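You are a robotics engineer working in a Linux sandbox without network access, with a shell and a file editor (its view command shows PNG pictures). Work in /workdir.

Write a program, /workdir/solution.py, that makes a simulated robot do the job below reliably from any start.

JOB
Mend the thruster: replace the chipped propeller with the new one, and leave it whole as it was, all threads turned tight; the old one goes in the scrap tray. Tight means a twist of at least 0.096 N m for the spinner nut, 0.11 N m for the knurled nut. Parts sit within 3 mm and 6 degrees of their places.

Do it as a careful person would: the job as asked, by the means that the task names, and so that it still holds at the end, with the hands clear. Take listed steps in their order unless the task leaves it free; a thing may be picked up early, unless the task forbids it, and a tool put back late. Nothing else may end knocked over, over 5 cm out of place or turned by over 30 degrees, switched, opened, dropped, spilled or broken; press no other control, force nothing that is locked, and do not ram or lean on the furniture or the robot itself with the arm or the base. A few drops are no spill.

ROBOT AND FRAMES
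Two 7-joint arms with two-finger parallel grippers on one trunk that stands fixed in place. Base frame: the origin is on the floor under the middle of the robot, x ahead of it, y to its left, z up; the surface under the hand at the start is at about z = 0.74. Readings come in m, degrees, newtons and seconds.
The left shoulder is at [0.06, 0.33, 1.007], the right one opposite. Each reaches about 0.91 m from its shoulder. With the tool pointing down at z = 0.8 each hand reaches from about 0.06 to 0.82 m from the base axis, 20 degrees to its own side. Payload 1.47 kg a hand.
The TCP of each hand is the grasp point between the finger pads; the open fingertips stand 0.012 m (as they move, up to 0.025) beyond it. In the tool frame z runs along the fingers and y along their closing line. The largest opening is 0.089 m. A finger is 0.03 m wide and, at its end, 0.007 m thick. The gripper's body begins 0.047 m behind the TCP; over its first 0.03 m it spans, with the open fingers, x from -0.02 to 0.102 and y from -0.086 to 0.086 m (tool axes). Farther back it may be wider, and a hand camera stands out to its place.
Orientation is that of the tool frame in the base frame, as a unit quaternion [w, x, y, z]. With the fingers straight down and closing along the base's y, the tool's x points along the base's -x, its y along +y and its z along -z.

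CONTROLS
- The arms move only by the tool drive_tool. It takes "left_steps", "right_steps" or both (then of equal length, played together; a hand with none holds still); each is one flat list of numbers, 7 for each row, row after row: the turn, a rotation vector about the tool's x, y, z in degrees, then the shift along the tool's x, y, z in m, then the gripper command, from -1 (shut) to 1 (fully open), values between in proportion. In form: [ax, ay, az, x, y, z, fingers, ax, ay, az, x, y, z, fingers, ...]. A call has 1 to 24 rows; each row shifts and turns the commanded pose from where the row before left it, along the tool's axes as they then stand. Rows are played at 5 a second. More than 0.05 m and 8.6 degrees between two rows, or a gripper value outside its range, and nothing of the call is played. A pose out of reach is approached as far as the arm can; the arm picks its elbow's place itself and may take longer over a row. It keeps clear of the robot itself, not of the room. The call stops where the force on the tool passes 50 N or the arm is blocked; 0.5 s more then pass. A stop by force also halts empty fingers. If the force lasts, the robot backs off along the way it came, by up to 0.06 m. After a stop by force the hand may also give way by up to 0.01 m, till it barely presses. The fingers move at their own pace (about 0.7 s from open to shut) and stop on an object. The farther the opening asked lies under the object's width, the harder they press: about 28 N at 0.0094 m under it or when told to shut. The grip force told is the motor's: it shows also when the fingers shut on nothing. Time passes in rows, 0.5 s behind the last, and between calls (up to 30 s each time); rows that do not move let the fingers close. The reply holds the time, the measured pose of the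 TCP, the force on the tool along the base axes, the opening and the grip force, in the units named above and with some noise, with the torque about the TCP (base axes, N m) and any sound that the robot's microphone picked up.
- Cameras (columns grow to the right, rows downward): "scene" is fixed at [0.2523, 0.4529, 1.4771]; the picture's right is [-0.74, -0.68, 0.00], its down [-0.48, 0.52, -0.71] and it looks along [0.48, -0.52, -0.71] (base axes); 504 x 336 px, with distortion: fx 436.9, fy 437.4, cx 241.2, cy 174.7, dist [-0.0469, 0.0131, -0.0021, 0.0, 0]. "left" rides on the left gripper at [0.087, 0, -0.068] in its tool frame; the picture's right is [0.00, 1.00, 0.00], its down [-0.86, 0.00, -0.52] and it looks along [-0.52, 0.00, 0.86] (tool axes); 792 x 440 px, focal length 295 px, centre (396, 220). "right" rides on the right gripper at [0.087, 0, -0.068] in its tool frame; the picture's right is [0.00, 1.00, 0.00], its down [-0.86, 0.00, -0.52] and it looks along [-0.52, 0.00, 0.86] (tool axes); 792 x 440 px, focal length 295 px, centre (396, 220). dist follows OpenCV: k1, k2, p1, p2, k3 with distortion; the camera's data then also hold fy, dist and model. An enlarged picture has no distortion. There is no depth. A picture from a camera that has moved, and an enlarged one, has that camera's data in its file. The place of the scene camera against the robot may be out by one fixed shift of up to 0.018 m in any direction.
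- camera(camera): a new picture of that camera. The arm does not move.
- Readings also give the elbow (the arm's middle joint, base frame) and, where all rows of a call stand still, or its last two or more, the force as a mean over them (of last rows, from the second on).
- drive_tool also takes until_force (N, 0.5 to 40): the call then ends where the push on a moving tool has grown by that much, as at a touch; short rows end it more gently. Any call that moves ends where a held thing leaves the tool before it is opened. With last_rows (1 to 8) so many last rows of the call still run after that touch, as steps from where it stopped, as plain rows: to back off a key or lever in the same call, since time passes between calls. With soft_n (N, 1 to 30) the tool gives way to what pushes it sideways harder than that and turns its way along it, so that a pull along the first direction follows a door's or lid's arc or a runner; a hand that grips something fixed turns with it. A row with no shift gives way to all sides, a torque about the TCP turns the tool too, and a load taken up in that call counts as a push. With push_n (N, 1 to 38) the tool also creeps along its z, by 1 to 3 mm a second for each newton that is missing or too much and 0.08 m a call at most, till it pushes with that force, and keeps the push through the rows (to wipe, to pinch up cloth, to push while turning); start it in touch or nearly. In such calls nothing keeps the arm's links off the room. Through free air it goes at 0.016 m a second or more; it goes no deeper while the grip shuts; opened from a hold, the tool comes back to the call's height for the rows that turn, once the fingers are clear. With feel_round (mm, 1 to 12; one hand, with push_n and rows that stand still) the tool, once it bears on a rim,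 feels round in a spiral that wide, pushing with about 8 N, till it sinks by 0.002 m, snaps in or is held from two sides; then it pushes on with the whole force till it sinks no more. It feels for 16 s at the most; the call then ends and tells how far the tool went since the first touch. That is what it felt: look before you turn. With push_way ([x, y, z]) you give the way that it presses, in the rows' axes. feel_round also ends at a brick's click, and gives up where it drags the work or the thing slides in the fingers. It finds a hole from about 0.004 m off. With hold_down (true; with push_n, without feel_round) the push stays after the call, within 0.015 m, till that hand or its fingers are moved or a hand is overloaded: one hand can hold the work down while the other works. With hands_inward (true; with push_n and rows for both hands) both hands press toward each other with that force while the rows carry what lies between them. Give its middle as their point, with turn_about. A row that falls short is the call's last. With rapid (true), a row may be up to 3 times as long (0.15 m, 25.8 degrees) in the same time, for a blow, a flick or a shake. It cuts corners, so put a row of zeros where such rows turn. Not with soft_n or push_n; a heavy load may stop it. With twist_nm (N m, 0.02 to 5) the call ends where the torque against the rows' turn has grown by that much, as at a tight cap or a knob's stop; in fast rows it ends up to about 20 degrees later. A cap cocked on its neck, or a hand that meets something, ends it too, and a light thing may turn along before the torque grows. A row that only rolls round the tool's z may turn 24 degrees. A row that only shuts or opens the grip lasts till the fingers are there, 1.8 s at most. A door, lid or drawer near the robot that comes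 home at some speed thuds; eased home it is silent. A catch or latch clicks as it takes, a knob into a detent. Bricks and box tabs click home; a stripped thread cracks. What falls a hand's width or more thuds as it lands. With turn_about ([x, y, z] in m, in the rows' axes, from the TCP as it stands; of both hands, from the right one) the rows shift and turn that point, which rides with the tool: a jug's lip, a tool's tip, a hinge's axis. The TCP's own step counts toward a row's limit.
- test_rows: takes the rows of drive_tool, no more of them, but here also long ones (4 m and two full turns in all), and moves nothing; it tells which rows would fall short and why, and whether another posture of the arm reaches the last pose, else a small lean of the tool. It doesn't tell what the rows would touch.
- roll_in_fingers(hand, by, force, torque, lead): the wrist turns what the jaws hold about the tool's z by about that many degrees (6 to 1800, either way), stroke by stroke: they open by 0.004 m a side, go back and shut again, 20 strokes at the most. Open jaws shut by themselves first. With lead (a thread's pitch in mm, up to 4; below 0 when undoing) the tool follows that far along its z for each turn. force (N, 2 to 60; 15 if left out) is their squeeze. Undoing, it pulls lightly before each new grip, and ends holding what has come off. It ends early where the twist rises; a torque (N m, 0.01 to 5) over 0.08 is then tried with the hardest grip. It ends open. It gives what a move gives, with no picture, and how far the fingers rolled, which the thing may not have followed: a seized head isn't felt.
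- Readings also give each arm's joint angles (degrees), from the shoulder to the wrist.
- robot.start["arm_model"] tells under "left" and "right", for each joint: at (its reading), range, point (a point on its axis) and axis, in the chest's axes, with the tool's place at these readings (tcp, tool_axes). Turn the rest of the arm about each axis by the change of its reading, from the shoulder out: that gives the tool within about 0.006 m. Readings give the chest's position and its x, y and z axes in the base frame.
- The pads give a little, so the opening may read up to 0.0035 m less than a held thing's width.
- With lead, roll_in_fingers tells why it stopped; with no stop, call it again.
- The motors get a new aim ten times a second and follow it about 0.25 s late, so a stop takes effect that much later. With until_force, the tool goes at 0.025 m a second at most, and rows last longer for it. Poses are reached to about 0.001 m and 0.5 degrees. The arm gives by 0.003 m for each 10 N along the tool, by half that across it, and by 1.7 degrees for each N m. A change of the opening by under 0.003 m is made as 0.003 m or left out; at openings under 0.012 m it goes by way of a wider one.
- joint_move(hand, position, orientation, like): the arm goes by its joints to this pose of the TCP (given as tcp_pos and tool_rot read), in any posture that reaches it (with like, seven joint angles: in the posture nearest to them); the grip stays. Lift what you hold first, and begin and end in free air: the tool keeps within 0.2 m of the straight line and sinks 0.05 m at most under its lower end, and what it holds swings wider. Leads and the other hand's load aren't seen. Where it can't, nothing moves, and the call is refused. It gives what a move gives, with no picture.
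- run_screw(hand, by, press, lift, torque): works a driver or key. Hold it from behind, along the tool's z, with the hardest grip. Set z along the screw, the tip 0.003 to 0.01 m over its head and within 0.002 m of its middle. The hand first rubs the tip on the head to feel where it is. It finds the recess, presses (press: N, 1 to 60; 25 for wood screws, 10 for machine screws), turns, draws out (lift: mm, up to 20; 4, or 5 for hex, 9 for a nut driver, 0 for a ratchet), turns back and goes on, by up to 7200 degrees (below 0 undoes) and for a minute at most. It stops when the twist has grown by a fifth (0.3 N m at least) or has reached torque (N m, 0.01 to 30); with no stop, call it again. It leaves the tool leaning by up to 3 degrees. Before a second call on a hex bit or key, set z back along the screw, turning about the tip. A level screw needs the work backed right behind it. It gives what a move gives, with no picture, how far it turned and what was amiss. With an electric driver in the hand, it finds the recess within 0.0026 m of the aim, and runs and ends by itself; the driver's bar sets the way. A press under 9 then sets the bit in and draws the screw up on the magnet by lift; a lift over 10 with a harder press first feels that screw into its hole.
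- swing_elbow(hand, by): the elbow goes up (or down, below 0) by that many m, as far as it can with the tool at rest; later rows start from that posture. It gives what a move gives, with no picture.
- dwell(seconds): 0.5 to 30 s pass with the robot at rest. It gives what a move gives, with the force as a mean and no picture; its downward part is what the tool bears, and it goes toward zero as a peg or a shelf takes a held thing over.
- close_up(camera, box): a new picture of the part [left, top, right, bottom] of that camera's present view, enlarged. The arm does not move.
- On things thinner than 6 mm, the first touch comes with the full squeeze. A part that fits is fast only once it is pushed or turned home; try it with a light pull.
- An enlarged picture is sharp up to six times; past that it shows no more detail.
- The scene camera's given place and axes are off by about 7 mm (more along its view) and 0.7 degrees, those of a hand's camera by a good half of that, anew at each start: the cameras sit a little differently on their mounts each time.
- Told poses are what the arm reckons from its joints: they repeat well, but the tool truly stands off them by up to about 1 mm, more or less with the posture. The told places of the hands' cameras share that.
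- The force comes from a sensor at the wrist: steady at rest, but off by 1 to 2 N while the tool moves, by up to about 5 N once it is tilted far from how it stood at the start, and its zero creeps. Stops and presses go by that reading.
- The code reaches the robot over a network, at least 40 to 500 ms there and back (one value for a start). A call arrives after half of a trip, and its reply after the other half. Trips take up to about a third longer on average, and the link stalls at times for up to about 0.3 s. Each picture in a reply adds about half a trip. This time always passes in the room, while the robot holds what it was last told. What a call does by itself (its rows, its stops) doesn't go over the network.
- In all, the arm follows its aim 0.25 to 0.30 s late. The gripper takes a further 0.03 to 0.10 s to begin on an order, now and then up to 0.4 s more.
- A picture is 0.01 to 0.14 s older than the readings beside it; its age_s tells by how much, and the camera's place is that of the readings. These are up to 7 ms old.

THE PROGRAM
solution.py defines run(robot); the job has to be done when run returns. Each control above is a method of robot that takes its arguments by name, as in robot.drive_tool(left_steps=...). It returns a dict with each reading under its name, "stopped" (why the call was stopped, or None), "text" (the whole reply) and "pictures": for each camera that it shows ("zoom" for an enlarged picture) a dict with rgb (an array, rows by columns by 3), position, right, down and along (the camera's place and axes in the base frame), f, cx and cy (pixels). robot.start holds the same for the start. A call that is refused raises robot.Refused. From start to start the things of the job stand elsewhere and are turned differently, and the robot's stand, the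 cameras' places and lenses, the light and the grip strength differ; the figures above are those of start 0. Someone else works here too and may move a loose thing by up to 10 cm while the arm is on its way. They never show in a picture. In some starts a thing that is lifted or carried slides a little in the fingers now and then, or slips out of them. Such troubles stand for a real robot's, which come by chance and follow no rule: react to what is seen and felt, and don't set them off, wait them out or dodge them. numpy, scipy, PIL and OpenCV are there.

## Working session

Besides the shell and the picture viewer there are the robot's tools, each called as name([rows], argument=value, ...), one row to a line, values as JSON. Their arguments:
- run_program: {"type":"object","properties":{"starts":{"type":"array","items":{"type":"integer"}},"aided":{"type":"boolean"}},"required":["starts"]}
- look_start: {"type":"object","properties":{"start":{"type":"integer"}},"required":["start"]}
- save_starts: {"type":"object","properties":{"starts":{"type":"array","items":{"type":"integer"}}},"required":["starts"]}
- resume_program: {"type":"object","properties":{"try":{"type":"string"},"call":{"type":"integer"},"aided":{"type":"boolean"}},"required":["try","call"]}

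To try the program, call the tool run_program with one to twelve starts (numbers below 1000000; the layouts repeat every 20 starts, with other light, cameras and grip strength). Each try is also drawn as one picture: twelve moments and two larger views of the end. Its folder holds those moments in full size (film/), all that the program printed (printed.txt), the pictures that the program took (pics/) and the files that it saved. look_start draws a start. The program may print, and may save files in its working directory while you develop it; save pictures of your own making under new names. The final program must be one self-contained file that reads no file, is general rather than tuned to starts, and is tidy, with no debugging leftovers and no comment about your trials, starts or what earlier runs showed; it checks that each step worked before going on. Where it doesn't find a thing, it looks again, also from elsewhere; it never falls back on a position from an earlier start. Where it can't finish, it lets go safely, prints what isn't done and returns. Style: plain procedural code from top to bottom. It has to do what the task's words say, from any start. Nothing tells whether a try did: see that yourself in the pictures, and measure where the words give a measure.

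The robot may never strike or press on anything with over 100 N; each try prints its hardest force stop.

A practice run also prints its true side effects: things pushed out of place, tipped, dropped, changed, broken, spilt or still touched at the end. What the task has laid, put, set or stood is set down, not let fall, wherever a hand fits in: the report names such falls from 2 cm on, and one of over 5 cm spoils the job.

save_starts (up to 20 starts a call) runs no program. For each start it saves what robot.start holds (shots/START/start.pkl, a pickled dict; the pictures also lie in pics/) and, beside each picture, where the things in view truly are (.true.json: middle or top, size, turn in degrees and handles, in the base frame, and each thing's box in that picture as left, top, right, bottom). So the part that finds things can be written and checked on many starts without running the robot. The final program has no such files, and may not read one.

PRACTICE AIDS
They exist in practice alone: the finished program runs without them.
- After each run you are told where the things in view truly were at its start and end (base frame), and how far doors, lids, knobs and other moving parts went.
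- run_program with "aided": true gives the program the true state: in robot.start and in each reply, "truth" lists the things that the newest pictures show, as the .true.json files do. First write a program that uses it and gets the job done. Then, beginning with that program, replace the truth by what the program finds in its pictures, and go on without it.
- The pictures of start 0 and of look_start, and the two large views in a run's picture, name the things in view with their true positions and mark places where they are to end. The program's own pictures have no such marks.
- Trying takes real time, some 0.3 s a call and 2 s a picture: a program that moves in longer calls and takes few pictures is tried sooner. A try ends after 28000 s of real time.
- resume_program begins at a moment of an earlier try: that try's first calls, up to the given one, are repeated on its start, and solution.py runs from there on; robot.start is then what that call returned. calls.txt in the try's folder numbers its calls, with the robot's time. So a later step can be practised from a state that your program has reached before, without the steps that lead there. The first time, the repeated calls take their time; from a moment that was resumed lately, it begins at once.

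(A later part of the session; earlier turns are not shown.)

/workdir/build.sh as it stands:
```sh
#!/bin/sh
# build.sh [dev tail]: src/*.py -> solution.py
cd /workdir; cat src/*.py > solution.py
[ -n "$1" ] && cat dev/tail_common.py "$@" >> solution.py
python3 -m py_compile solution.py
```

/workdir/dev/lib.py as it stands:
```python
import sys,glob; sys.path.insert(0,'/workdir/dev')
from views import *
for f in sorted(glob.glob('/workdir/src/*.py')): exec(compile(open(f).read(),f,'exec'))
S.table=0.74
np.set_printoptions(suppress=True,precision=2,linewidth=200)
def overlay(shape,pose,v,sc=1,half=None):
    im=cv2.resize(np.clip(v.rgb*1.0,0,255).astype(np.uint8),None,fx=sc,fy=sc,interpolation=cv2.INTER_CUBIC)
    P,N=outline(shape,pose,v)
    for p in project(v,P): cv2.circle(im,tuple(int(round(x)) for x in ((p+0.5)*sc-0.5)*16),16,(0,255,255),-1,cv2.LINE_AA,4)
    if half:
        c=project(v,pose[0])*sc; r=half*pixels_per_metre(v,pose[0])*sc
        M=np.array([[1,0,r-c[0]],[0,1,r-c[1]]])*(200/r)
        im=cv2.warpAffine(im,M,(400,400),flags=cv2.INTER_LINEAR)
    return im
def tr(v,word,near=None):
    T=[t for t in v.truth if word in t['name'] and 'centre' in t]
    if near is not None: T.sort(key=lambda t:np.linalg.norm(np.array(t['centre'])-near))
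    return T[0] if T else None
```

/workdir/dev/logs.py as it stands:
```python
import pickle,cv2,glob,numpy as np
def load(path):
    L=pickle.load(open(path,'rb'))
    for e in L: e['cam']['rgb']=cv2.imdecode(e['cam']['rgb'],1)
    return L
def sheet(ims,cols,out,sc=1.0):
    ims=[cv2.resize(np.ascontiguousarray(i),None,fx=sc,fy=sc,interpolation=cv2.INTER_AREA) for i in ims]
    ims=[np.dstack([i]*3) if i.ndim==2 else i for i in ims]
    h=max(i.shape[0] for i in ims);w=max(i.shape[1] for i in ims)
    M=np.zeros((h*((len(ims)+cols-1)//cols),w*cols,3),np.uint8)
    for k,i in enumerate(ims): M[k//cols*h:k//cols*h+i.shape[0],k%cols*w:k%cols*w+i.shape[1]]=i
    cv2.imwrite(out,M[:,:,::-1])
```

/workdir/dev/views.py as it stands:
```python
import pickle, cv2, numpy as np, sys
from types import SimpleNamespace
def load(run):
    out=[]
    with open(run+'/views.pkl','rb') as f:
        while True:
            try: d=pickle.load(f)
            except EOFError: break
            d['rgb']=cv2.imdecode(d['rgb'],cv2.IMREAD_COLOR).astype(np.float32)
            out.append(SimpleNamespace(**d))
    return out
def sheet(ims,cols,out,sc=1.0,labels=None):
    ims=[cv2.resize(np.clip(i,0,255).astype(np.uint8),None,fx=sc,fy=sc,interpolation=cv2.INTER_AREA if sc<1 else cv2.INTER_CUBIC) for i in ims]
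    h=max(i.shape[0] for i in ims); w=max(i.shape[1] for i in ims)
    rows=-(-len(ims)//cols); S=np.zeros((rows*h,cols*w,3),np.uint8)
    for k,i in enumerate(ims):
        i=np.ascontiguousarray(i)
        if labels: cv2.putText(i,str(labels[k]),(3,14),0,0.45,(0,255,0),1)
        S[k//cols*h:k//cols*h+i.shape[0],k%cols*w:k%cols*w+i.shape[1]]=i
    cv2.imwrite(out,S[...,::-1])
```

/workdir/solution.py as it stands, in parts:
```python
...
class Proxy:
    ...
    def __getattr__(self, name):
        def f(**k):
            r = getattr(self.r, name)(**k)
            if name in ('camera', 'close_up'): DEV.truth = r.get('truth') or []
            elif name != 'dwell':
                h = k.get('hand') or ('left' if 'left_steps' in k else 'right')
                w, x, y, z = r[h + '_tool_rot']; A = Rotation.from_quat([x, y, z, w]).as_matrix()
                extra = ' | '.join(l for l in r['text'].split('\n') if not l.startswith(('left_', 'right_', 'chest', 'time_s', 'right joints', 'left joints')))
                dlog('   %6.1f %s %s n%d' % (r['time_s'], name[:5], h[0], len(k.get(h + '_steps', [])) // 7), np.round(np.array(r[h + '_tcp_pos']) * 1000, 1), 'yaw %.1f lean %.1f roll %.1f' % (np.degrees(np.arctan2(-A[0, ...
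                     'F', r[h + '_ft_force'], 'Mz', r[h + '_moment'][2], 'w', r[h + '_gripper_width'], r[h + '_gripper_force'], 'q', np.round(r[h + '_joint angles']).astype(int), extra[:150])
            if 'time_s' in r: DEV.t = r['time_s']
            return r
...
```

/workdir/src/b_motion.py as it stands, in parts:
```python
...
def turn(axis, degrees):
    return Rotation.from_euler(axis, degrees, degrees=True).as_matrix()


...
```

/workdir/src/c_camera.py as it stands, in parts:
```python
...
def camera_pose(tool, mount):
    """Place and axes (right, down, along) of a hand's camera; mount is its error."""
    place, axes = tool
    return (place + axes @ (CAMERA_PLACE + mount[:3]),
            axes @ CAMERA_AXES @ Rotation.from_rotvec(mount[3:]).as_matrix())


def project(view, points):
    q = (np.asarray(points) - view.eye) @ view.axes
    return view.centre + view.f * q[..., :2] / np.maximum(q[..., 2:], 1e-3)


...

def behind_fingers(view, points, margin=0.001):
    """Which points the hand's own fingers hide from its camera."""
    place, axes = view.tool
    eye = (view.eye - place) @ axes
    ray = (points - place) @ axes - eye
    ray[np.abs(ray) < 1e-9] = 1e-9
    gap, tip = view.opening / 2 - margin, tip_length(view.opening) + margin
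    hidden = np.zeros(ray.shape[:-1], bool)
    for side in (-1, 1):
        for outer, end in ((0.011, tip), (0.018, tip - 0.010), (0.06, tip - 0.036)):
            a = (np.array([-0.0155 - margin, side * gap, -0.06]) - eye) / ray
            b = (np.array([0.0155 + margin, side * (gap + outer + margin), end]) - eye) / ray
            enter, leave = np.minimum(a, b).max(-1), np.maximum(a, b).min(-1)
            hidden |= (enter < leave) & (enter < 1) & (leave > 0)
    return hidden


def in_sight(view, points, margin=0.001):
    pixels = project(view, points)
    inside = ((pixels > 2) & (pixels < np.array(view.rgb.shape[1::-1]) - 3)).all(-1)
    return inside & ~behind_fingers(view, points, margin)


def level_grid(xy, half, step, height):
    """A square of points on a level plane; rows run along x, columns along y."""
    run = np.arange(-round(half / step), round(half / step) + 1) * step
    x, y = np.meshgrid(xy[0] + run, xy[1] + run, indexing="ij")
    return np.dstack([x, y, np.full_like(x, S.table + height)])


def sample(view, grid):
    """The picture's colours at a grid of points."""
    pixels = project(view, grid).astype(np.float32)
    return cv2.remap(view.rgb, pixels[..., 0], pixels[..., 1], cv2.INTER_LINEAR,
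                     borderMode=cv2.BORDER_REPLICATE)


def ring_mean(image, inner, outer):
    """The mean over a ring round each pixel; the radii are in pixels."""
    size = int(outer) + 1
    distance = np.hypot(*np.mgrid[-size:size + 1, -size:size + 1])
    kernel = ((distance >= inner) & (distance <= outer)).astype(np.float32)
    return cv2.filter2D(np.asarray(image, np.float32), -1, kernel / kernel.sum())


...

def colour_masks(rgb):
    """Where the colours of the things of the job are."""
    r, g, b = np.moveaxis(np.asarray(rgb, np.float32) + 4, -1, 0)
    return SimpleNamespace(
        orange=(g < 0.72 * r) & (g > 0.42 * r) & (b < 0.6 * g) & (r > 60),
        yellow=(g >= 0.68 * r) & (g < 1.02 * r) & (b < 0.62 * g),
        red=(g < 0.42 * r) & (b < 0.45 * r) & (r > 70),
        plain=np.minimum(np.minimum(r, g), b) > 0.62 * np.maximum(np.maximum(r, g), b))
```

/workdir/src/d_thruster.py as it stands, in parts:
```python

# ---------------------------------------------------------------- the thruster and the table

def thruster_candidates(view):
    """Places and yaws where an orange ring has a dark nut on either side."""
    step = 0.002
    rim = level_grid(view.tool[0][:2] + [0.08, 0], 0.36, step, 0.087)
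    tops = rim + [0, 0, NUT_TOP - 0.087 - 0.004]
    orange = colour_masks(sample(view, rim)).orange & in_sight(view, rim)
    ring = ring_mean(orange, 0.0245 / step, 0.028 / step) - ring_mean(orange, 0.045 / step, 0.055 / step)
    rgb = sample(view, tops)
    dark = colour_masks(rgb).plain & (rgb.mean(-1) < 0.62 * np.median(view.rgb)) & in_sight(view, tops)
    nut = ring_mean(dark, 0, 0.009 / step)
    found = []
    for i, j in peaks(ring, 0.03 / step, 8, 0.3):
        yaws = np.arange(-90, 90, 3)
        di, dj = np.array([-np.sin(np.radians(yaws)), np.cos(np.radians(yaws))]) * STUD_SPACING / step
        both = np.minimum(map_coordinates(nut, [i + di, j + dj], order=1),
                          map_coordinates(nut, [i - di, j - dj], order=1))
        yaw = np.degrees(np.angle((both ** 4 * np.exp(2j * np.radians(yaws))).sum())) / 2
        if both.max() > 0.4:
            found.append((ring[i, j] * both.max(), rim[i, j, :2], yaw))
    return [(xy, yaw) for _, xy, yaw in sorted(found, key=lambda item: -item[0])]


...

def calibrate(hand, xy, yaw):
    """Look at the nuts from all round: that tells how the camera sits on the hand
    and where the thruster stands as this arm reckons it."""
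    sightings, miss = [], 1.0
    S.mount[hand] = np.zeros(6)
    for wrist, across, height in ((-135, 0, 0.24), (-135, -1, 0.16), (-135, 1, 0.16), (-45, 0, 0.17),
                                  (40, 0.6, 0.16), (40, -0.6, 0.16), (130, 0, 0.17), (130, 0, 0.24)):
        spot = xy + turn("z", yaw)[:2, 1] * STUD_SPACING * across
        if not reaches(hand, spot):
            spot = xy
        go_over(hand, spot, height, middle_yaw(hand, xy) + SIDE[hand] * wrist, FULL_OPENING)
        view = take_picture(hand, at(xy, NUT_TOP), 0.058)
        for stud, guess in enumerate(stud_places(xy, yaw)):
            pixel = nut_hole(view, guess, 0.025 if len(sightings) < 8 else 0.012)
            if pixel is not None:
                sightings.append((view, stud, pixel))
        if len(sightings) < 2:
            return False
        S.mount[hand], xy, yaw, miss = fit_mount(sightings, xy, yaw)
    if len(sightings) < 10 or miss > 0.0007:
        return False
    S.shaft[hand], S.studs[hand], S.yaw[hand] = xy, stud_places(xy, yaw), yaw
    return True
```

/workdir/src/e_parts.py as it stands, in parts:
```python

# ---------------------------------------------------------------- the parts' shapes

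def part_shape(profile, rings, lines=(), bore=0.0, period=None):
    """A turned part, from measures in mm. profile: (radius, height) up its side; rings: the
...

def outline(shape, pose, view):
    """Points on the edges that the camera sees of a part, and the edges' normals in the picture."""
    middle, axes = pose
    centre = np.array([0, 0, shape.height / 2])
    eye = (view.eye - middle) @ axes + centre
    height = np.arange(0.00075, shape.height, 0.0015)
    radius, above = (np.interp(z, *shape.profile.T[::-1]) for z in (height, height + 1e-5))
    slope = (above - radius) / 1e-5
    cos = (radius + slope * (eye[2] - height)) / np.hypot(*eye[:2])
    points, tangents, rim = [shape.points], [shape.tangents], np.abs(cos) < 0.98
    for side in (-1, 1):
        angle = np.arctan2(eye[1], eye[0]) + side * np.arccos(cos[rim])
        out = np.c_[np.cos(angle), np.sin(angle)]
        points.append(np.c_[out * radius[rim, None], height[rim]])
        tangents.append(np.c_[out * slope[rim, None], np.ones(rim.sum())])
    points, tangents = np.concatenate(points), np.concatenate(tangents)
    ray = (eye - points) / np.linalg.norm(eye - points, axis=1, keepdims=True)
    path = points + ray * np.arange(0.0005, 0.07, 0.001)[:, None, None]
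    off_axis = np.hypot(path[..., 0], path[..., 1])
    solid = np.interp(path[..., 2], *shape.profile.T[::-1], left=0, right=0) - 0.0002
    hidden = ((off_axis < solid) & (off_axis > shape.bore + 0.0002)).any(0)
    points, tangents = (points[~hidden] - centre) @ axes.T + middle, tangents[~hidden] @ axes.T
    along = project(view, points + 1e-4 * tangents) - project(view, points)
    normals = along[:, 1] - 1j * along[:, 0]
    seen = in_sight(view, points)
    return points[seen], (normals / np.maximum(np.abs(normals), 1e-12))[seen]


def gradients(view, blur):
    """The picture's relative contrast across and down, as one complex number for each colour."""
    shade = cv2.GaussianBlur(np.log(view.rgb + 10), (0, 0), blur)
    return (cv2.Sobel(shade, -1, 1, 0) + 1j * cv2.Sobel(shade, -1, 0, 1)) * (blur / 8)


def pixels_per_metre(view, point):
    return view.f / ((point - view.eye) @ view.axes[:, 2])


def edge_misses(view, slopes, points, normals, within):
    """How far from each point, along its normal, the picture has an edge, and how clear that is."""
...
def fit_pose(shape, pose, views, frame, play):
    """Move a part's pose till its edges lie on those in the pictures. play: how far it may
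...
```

```bash
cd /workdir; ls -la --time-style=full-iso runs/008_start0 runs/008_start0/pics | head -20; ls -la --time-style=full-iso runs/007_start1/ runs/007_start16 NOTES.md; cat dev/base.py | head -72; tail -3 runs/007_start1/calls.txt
```

```text
runs/008_start0:
total 25288
drwxr-xr-x  4 agent agent     4096 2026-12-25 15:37:02.094660362 +0000 .
drwxr-xr-x 22 agent agent     4096 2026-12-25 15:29:02.062642817 +0000 ..
-rw-r--r--  1 agent agent    11276 1970-01-01 00:00:00.000000000 +0000 calls.txt
drwxr-xr-x  2 agent agent     4096 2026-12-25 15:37:02.010660359 +0000 film
-rw-r--r--  1 agent agent  1317669 1970-01-01 00:00:00.000000000 +0000 film.png
-rw-r--r--  1 agent agent    60959 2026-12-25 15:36:43.446659680 +0000 log.txt
drwxr-xr-x  2 agent agent     4096 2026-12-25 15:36:43.426583739 +0000 pics
-rw-r--r--  1 agent agent      580 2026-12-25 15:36:43.446659680 +0000 printed.txt
-rw-r--r--  1 agent agent    21600 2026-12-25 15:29:02.069305918 +0000 solution.py
-rw-r--r--  1 agent agent 24447130 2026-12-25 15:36:43.446659680 +0000 views.pkl

runs/008_start0/pics:
total 26044
drwxr-xr-x 2 agent agent   4096 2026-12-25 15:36:43.426583739 +0000 .
drwxr-xr-x 4 agent agent   4096 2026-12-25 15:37:02.094660362 +0000 ..
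-rw-r--r-- 1 agent agent    196 1970-01-01 00:00:00.000000000 +0000 000_left.json
-rw-r--r-- 1 agent agent 449247 1970-01-01 00:00:00.000000000 +0000 000_left.png
-rw-r--r-- 1 agent agent    196 1970-01-01 00:00:00.000000000 +0000 000_right.json
-rw-r--r-- 1 agent agent 2803 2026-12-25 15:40:20.187455929 +0000 NOTES.md

runs/007_start1/:
total 14840
drwxr-xr-x  4 agent agent     4096 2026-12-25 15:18:15.498619186 +0000 .
drwxr-xr-x 22 agent agent     4096 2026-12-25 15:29:02.062642817 +0000 ..
-rw-r--r--  1 agent agent     2086 1970-01-01 00:00:00.000000000 +0000 calls.txt
drwxr-xr-x  2 agent agent     4096 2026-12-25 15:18:15.486619185 +0000 film
-rw-r--r--  1 agent agent  1446146 1970-01-01 00:00:00.000000000 +0000 film.png
-rw-r--r--  1 agent agent 13712170 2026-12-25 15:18:03.182618736 +0000 log.pkl
drwxr-xr-x  2 agent agent     4096 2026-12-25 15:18:03.151902722 +0000 pics
-rw-r--r--  1 agent agent      321 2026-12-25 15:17:23.470617284 +0000 printed.txt
-rw-r--r--  1 agent agent     6773 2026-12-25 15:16:31.961535838 +0000 solution.py

runs/007_start16:
total 15584
drwxr-xr-x  4 agent agent     4096 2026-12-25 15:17:37.194617786 +0000 .
drwxr-xr-x 22 agent agent     4096 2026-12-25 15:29:02.062642817 +0000 ..
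-rw-r--r--  1 agent agent     2072 1970-01-01 00:00:00.000000000 +0000 calls.txt
drwxr-xr-x  2 agent agent     4096 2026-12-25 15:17:37.182617785 +0000 film
-rw-r--r--  1 agent agent  1266999 1970-01-01 00:00:00.000000000 +0000 film.png
-rw-r--r--  1 agent agent 14654758 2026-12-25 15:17:23.822617297 +0000 log.pkl
drwxr-xr-x  2 agent agent     4096 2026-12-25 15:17:23.790715759 +0000 pics
-rw-r--r--  1 agent agent      195 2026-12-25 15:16:02.626915546 +0000 printed.txt
-rw-r--r--  1 agent agent     6773 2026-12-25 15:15:47.875100126 +0000 solution.py
import numpy as np, cv2, pickle, time
from scipy.spatial.transform import Rotation as Rot
from PIL import Image
np.set_printoptions(suppress=True,precision=4,linewidth=200)
S={};CMD={};G={}
def quat2R(q): return Rot.from_quat([q[1],q[2],q[3],q[0]]).as_matrix()
def R2quat(R):
    q=Rot.from_matrix(R).as_quat(); return [q[3],q[0],q[1],q[2]]
DOWN=np.diag([-1.,1,-1])
def down(yaw=0,pitch=0):
    return Rot.from_euler('z',yaw,degrees=True).as_matrix()@Rot.from_euler('y',pitch,degrees=True).as_matrix()@DOWN
def note(r):
    S['r']=r; return r
def pose(h):
    r=S['r']; return np.array(r[h+'_tcp_pos']),quat2R(r[h+'_tool_rot'])
def init(robot):
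    S['robot']=robot; note(robot.start)
    for h in('left','right'): CMD[h]=pose(h); G[h]=1
def rows_to(p0,R0,p1,R1,g,step=0.04,ang=8):
    rv=Rot.from_matrix(R0.T@R1).as_rotvec()
    n=int(max(1,np.ceil(np.linalg.norm(p1-p0)/step),np.ceil(np.degrees(np.linalg.norm(rv))/ang)))
    out=[];R=R0
    for i in range(n):
        out.append(list(np.degrees(rv/n))+list(R.T@(p1-p0)/n)+[g])
        R=R@Rot.from_rotvec(rv/n).as_matrix()
    return out
def drive(h,rows,**k):
    for i in range(0,len(rows),24):
        r=note(S['robot'].drive_tool(**{h+'_steps':[float(x) for row in rows[i:i+24] for x in row]},**k))
        p,R=CMD[h]
        for row in rows[i:i+24]:
            p=p+R@row[3:6]; R=R@Rot.from_rotvec(row[:3],degrees=True).as_matrix()
        G[h]=rows[-1][6]
        CMD[h]=(p,R)
        if r['stopped'] or 'push_n' in k or 'soft_n' in k:
            pm,Rm=pose(h)
            if 'until_force' in k: CMD[h]=(np.array([p[0],p[1],pm[2]]),R)
            else: CMD[h]=(pm,Rm)
            if r['stopped']: break
    return r
def move(h,p,R=None,g=None,step=0.04,ang=8,**k):
    p0,R0=CMD[h]
    return drive(h,rows_to(p0,R0,np.array(p,float),R0 if R is None else R,G[h] if g is None else g,step,ang),**k)
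def jmove(h,p,R,like=None):
    k={} if like is None else dict(like=list(like))
    r=note(S['robot'].joint_move(hand=h,position=[float(x) for x in p],orientation=[float(x) for x in R2quat(R)],**k)); CMD[h]=(np.array(p,float),R); return r
def grip(h,g): return drive(h,[[0,0,0,0,0,0,g]])
def proj(c,P):
    d=np.array(P,float)-c['position']
    z=d@np.array(c['along'])
    return np.stack([c['cx']+c['f']*(d@np.array(c['right']))/z,c['cy']+c['f']*(d@np.array(c['down']))/z],-1)
def gw(w): return float(np.clip(w/0.089*2-1,-1,1))
def txt(r): 
    return ' | '.join(l for l in r['text'].split('\n') if not l.startswith(('left_','right_','chest','time_s','right joints','left joints')))
def show(h,tag=''):
    r=S['r'];p,R=pose(h)
    print(tag,'t',r['time_s'],'p',p,'rv',np.round(Rot.from_matrix(R@DOWN.T).as_rotvec(degrees=True),1),'F',r[h+'_ft_force'],'M',r[h+'_moment'],'w',r[h+'_gripper_width'],r[h+'_gripper_force'],'q',np.round(r[h+'_joint angles']).astype(int),txt(r)[:260])
def hcam(h):
    p,R=pose(h)
    return dict(position=p+R@[0.087,0,-0.068],right=R@[0,1,0],down=R@[-0.8555,0,-0.5178],along=R@[-0.5178,0,0.8555],f=295.4,cx=396,cy=220)
def zoom(h,P,half,name=None):
    u,v=proj(hcam(h),P)
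    hw=half*1.8
    u=np.clip(u,hw,792-hw);v=np.clip(v,half,440-half)
    r=S['robot'].close_up(camera=h,box=[int(u-hw),int(v-half),int(u+hw),int(v+half)])
    c=r['pictures']['zoom']; S['truth']=r.get('truth')
    if name: pickle.dump((c,S['r'][h+'_tcp_pos'],S['r'][h+'_tool_rot']),open(name+'.pkl','wb'))
    return c
def tr(word):
    print('    truth',[(t['name'],t['centre'],t['yaw'],t['tilt']) for t in S['truth'] or [] if word in t['name']])
def roll(h,**k):
    r=note(S['robot'].roll_in_fingers(hand=h,**k)); CMD[h]=pose(h); show(h,'roll %s'%k); return r
100 120.3 s drive_tool
101 121.4 s drive_tool
102 122.9 s drive_tool
```

```bash
cd /workdir && cat > /tmp/m4.py <<'EOF'
exec(open('/workdir/dev/lib.py').read())
import logs
V=load('runs/008_start0')
ims=[V[0].rgb,V[54].rgb]
for s in (1,2,5,9,10,11,13,16,3,6):
    L=logs.load(f'runs/007_start{s}/log.pkl'); 
    if s==1: print([(e['tag']) for e in L],L[0].keys(),L[0]['cam'].keys())
    ims+=[e['cam']['rgb'] for e in L if e['tag']=='over'][:1]
sheet(ims,3,'/tmp/a.png',0.66)
EOF
python3 /tmp/m4.py
```

```text
['over', 'cal', 'cal', 'cal', 'cal', 'cal', 'cal', 'prop', 'near', 'held', 'held', 'prop', 'near', 'held', 'held', 'prop', 'near', 'held', 'held', 'prop', 'near', 'held', 'held', 'prop', 'near', 'held', 'held', 'prop', 'near', 'held', 'held'] dict_keys(['tag', 'hand', 'cam', 'p', 'R', 'w', 'q', 'truth']) dict_keys(['position', 'right', 'down', 'along', 'f', 'cx', 'cy', 'age_s', 'rgb'])
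```

View /tmp/a.png

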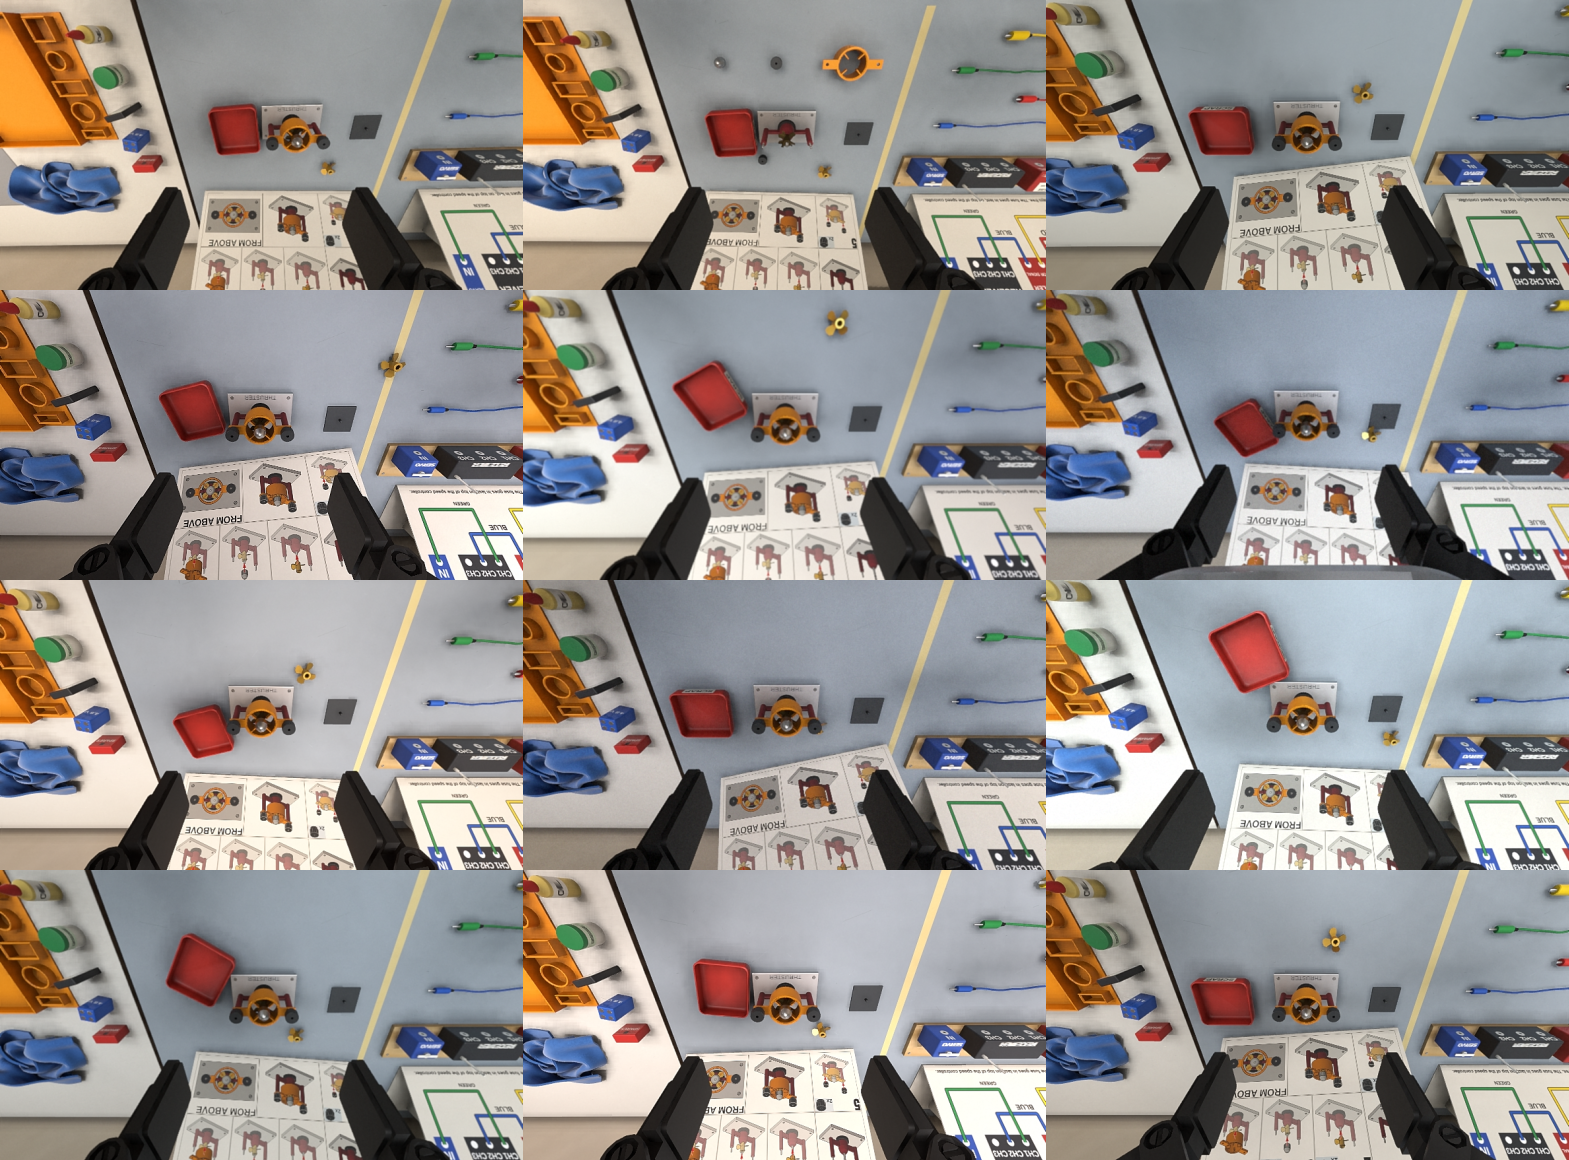

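```bash
cd /workdir
cat > /tmp/h.py <<'EOF'
exec(open('/workdir/dev/lib.py').read())
from scipy.spatial import ConvexHull
B=[(6.7,3.3,11.3),(17,6.4,13.4),(20.1,4,11.8),(21.3,1.5,10),(21.2,-2.2,7.5),(19.3,-6.2,4.8),(13.8,-7,4.2),(6.7,-3.3,6.7)]
for name,sh,com in (('prop',part_shape([(7.4,0),(7.4,25.4),(6.7,26)],[(7.4,0,0),(7.4,25.4,0)],[B],4.5,90),12.3),('noz',part_shape([(29,0),(29,37)],[(29,0,0),(29,37,0)],[[(-8,28,37),(-8,54,37),(8,54,37),(8,28,37)]],25.5,180),20.5)):
    P=sh.points*1000-[0,0,com]
    T=np.arange(0,181,2);W=np.arange(0,sh.period,3)
    H=np.array([[-(P@(turn('y',t)@turn('z',w))[2]).min() for w in W] for t in T])
    from scipy.ndimage import minimum_filter
    m=(minimum_filter(H,(5,5),mode=['nearest','wrap'])==H)
    print(name,[(T[i],W[j],round(H[i,j],1)) for i,j in zip(*np.nonzero(m)) if 0<T[i]<180])
EOF
python3 /tmp/h.py | sed 's/np.int64//g;s/np.float64//g'
```

```text
prop [((34), (63), (14.3)), ((68), (54), (17.6)), ((78), (51), (17.8)), ((122), (36), (13.2)), ((134), (81), (14.4))]
noz [((90), (3), (29.0)), ((90), (156), (29.0)), ((90), (177), (29.0))]
```

```bash
cd /workdir && cat > src/a_head.py <<'EOF'
"""Replace the thruster's chipped propeller and build the thruster up again.

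Lengths are in metres, angles in degrees, places in the base frame, heights over the
table. A part's pose is its middle and its axes, with z along its bore.
"""
from types import SimpleNamespace

import cv2
import numpy as np
from scipy import ndimage
from scipy.optimize import least_squares
from scipy.spatial.transform import Rotation

# The robot.
SIDE = {"left": 1, "right": -1}
SHOULDER = {"left": np.array([0.06, 0.33]), "right": np.array([0.06, -0.33])}
REACH = (0.24, 0.71)            # from the shoulder, with the tool upright
WRIST_RANGE = 135               # how far the last joint is used, either way
LEAN_RANGE = (-30, 62)          # how far the hand can lean just over the table
FULL_OPENING = 0.089
CAMERA_PLACE = np.array([0.0865, 0.0, -0.068])
CAMERA_AXES = np.array([[0, 1, 0], [-0.8555, 0, -0.5178], [-0.5178, 0, 0.8555]]).T
FOCAL, PICTURE = 295.4, np.array([792, 440])
TABLE_GUESS = 0.74

# The thruster and the tray.
STUD_SPACING = 0.046            # from the shaft
NUT_TOP = 0.106
SHAFT_TOP, STUD_TOP = 0.093, 0.101
PLATE, PLATE_TOP = (0.08, 0.11), 0.008
TRAY, TRAY_FLOOR, TRAY_RIM = (0.10, 0.11), 0.004, 0.03

CLEAR = 0.15                    # a hand at this height passes over everything on the table
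TIGHT = 0.2                     # N m; well over what the job asks
MAP_HALF, MAP_STEP = 0.45, 0.003

S = SimpleNamespace()           # what is known so far; run() fills it


class Slipped(Exception):
    """The held part has left the fingers."""


class Unfinished(Exception):
    """The job cannot go on."""
EOF
cat > src/b_motion.py <<'EOF'


# ---------------------------------------------------------------- moving

def turn(axis, degrees):
    return Rotation.from_euler(axis, degrees, degrees=True).as_matrix()


def tool_axes(yaw, lean=0.0):
    """Fingers down, turned by yaw; a lean over 0 lifts the camera's side."""
    return turn("z", yaw) @ turn("y", lean) @ np.diag([-1.0, 1.0, -1.0])


def yaw_of(axes):
    return np.degrees(np.arctan2(-axes[0, 1], axes[1, 1]))


def tilt_of(axes):
    return np.degrees(np.arccos(np.clip(axes[2, 2], -1, 1)))


def nearest_turn(angle, near, period=360):
    return near + (angle - near + period / 2) % period - period / 2


def apart(a, b):
    """The level distance between places."""
    return np.linalg.norm(np.asarray(a)[..., :2] - np.asarray(b)[..., :2], axis=-1)


def at(xy, height):
    """The point that lies that high over the table."""
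    return np.array([xy[0], xy[1], S.table + height])


def tip_length(opening):
    """How far the fingertips stand beyond the TCP."""
    return np.interp(opening, [0.02, 0.03, 0.045, 0.06, 0.075, 0.089],
                     [0.0247, 0.0245, 0.0229, 0.0205, 0.0167, 0.0117])


def middle_yaw(hand, xy):
    """The yaw at which the last joint is in the middle of its range."""
    way = np.asarray(xy)[:2] - SHOULDER[hand]
    return np.degrees(np.arctan2(way[1], way[0])) + 180 * SIDE[hand]


def easy_yaw(hand, xy, wish=0.0):
    middle = middle_yaw(hand, xy)
    return np.clip(wish, middle - WRIST_RANGE, middle + WRIST_RANGE)


def reaches(hand, xy):
    return REACH[0] <= apart(xy, SHOULDER[hand]) <= REACH[1]


def within_reach(hand, xy):
    distance = apart(xy, SHOULDER[hand])
    return SHOULDER[hand] + (xy[:2] - SHOULDER[hand]) * np.clip(distance, 0.28, 0.66) / distance


def hand_for(place, goal):
    """The hand that best serves both places; if neither can, the one nearer to the first."""
    hand = min(SIDE, key=lambda name: max(apart(place, SHOULDER[name]), apart(goal, SHOULDER[name])))
    if reaches(hand, place) and reaches(hand, goal):
        return hand
    return min(SIDE, key=lambda name: abs(apart(place, SHOULDER[name]) - 0.45))


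def command(name, **args):
    S.reading = getattr(S.robot, name)(**args)
    if S.held and opening_of(S.held.hand) < 0.5 * S.held.part.width:
        held, S.held = S.held, None
        held.part.pose, held.part.seen = pose_in_hand(held), False
        adopt_reading(held.hand)
        raise Slipped
    return S.reading


def tool_pose(hand):
    w, x, y, z = S.reading[hand + "_tool_rot"]
    return np.array(S.reading[hand + "_tcp_pos"]), Rotation.from_quat([x, y, z, w]).as_matrix()


def pose_in_hand(held):
    place, axes = tool_pose(held.hand)
    return place + axes @ held.middle, axes @ held.axes


def opening_of(hand):
    return S.reading[hand + "_gripper_width"]


def adopt_reading(hand):
    """Take the measured pose as the one that the next rows start from."""
    place, axes = tool_pose(hand)
    rough = middle_yaw(hand, place) + SIDE[hand] * S.reading[hand + "_joint angles"][6]
    S.aim[hand] = SimpleNamespace(place=place, axes=axes, yaw=nearest_turn(yaw_of(axes), rough),
                                  lean=np.degrees(np.arctan2(axes[2, 0], -axes[2, 2])))


def note_drift(hand):
    """Have the next move make up for where the arm has come to rest."""
    place, axes = tool_pose(hand)
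    aim = S.aim[hand]
    if np.linalg.norm(place - aim.place) > 0.0004:
        aim.place = place
    if Rotation.from_matrix(aim.axes.T @ axes).magnitude() > np.radians(0.35):
        aim.axes = axes


def settle(hand):
    command("dwell", seconds=0.5)
    note_drift(hand)


def finger_command(opening):
    return float(np.clip(2 * opening / FULL_OPENING - 1, -1, 1))


def set_fingers(hand, opening):
    S.fingers[hand] = finger_command(opening)
    command("drive_tool", **{hand + "_steps": [0, 0, 0, 0, 0, 0, S.fingers[hand]]})


def move(hand, place=None, yaw=None, lean=0.0, point=(0, 0, 0), speed=0.2, spin=115, **guard):
    """Take a point that rides with the tool along a straight line.
    Returns why the move was stopped, or None."""
    aim = S.aim[hand]
    start = aim.place + aim.axes @ point
    place = start if place is None else np.asarray(place, float)
    yaw = aim.yaw if yaw is None else yaw
    only_roll = apart(place, start) < 0.003 and abs(lean) + abs(aim.lean) < 1 and not np.any(point)
    count = int(np.ceil(max(1, np.linalg.norm(place - start) / (speed / 5),
                            np.hypot(yaw - aim.yaw, lean - aim.lean) / min(spin / 5, 23 if only_roll else 7))))
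    first_lean = aim.lean
    if only_roll and abs(yaw - aim.yaw) > 7:
        start, first_lean = np.array([*place[:2], start[2]]), lean
    rows, last, last_axes = [], aim.place, aim.axes
    for share in np.linspace(0, 1, count + 1):
        axes = tool_axes(aim.yaw + share * (yaw - aim.yaw), first_lean + share * (lean - first_lean))
        here = start + share * (place - start) - axes @ point
        row = [*Rotation.from_matrix(last_axes.T @ axes).as_rotvec(degrees=True), *last_axes.T @ (here - last)]
        if share or np.abs(row).max() > 1e-7:
            rows.append([round(float(value), 7) for value in row] + [S.fingers[hand]])
        last, last_axes = here, axes
    for first in range(0, len(rows), 24):
        reply = command("drive_tool", **{hand + "_steps": sum(rows[first:first + 24], [])}, **guard)
        why = reply["stopped"] or ("out of reach" if "out of reach" in reply["text"] else None)
        if why:
            adopt_reading(hand)
            return why
    S.aim[hand] = SimpleNamespace(place=last, axes=last_axes, yaw=yaw, lean=lean)
    return None


def rise(hand, height, **how):
    """Go straight up until the TCP is at least that high."""
    aim = S.aim[hand]
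    if aim.place[2] < S.table + height - 0.002:
        return move(hand, at(aim.place, height), lean=aim.lean, **how)
    return None


def stand_aside(hand):
    spot = at([0.33, 0.40 * SIDE[hand]], 0.33)
    if np.linalg.norm(S.aim[hand].place - spot) > 0.02:
        rise(hand, 0.25)
        move(hand, spot, easy_yaw(hand, spot))


def go_over(hand, xy, height, yaw=None, opening=None):
    """Bring the empty hand over a place, by a way that clears everything."""
    stand_aside("left" if hand == "right" else "right")
    yaw = easy_yaw(hand, xy, S.aim[hand].yaw) if yaw is None else yaw
    rise(hand, CLEAR)
    if opening is not None:
        S.fingers[hand] = finger_command(opening)
    if abs(yaw - S.aim[hand].yaw) > 60:
        move(hand, yaw=easy_yaw(hand, S.aim[hand].place, yaw))
    move(hand, at(xy, height), yaw)
    if abs(S.reading[hand + "_joint angles"][4]) > 25:
        command("swing_elbow", hand=hand, by=0.2)
        adopt_reading(hand)
EOF
python3 - <<'EOF'
import re
p='/workdir/src/c_camera.py'; s=open(p).read()
s=s.replace('''def behind_fingers(''','''def look_round(hand, xy, height, target_height=None, radius=None):
    """Three pictures from over a place, with the camera on three sides of it."""
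    spot = within_reach(hand, xy)
    middle = middle_yaw(hand, spot)
    first = 1 if S.aim[hand].yaw > middle else -1
    views = []
    for wrist in (115 * first, 0, -115 * first):
        go_over(hand, spot, height, middle + wrist, FULL_OPENING)
        views.append(take_picture(hand, radius and at(xy, target_height), radius))
    return views


def behind_fingers(''')
s=s.replace('''def sample(view, grid):''','''def pixels_per_metre(view, point):
    return view.f / ((point - view.eye) @ view.axes[:, 2])


def sample(view, grid):''')
s=s[:s.index('def colour_masks')]+'''def colour_masks(rgb):
    """Where the colours of the things of the job are."""
    r, g, b = np.moveaxis(np.asarray(rgb, np.float32) + 4, -1, 0)
    usual = np.median(rgb[::4, ::4])
    yellow = (g > 0.58 * r) & (g < 1.05 * r) & (b < 0.7 * g)
    plain = np.minimum(np.minimum(r, g), b) > 0.62 * np.maximum(np.maximum(r, g), b)
    return dict(orange=(g < 0.72 * r) & (g > 0.42 * r) & (b < 0.6 * g) & (r > 60),
                red=(g < 0.5 * r) & (b < 0.5 * r) & (b > 0.6 * g) & (r > 60),
                brass=yellow & (r > 0.85 * usual), olive=yellow & (r < 0.95 * usual),
                plain=plain, dark=plain & (g < 0.95 * usual))
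'''
open(p,'w').write(s)
p='/workdir/src/d_thruster.py'; s=open(p).read()
s=s.replace('colour_masks(sample(view, rim)).orange','colour_masks(sample(view, rim))["orange"]').replace('colour_masks(rgb).plain','colour_masks(rgb)["plain"]').replace('map_coordinates(','ndimage.map_coordinates(')
s=s.replace('''        both = np.minimum(ndimage.map_coordinates(nut, [i + di, j + dj], order=1),
                          ndimage''','''        both = np.minimum(ndimage.map_coordinates(nut, [i + di, j + dj], order=1),
                          ndimage''')
s=s.replace("the thruster and the table","the thruster")
open(p,'w').write(s)
p='/workdir/src/e_parts.py'; s=open(p).read()
s=s.replace('''def pixels_per_metre(view, point):
    return view.f / ((point - view.eye) @ view.axes[:, 2])


''','')
s=s.replace('''def outline(shape''','''def list_parts():
    """width: between the pads; grip: the TCP over the underside; seat: the underside on the thruster;
    rests: the ways it can lie (tilt, turn about its own axis)."""
    def part(name, shape, colour, rests, width, grip, seat, stud=None, pitch=None):
        return SimpleNamespace(name=name, shape=shape, colour=colour, rests=rests, width=width, grip=grip,
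                               seat=seat, stud=stud, pitch=pitch, pose=None, seen=False)

    knurled = part_shape([(9.1, 0), (9.1, 4.9), (11.2, 5), (11.2, 18.3), (10.5, 19)],
                         [(9.1, 0, 0), (11.1, 5.2, 0), (11.2, 18.3, 0), (2.3, 19, 0)])
    spinner = part_shape([(10.2, 0), (10.2, 13.3), (7.1, 18.2), (2.6, 23.2), (0, 24)], [(10.2, 0, 0), (10.2, 12.9, 0)])
    ear = [(-7.9, 28, 37), (-7.9, 53.8, 37), (7.9, 53.8, 37), (7.9, 28, 37)]
    nozzle = part_shape([(28.8, 0), (28.8, 37)],
                        [(28.8, 0, 0), (28.8, 36.6, 0), (25.9, 37, 0), (2.8, 37, 46), (2.8, 37, -46)], [ear], 25.5, 180)
    blade = [(6.7, 3.3, 11.3), (17, 6.4, 13.4), (20.1, 4, 11.8), (21.3, 1.5, 10), (21.2, -2.2, 7.5),
             (19.3, -6.2, 4.8), (13.8, -7, 4.2), (6.7, -3.3, 6.7)]
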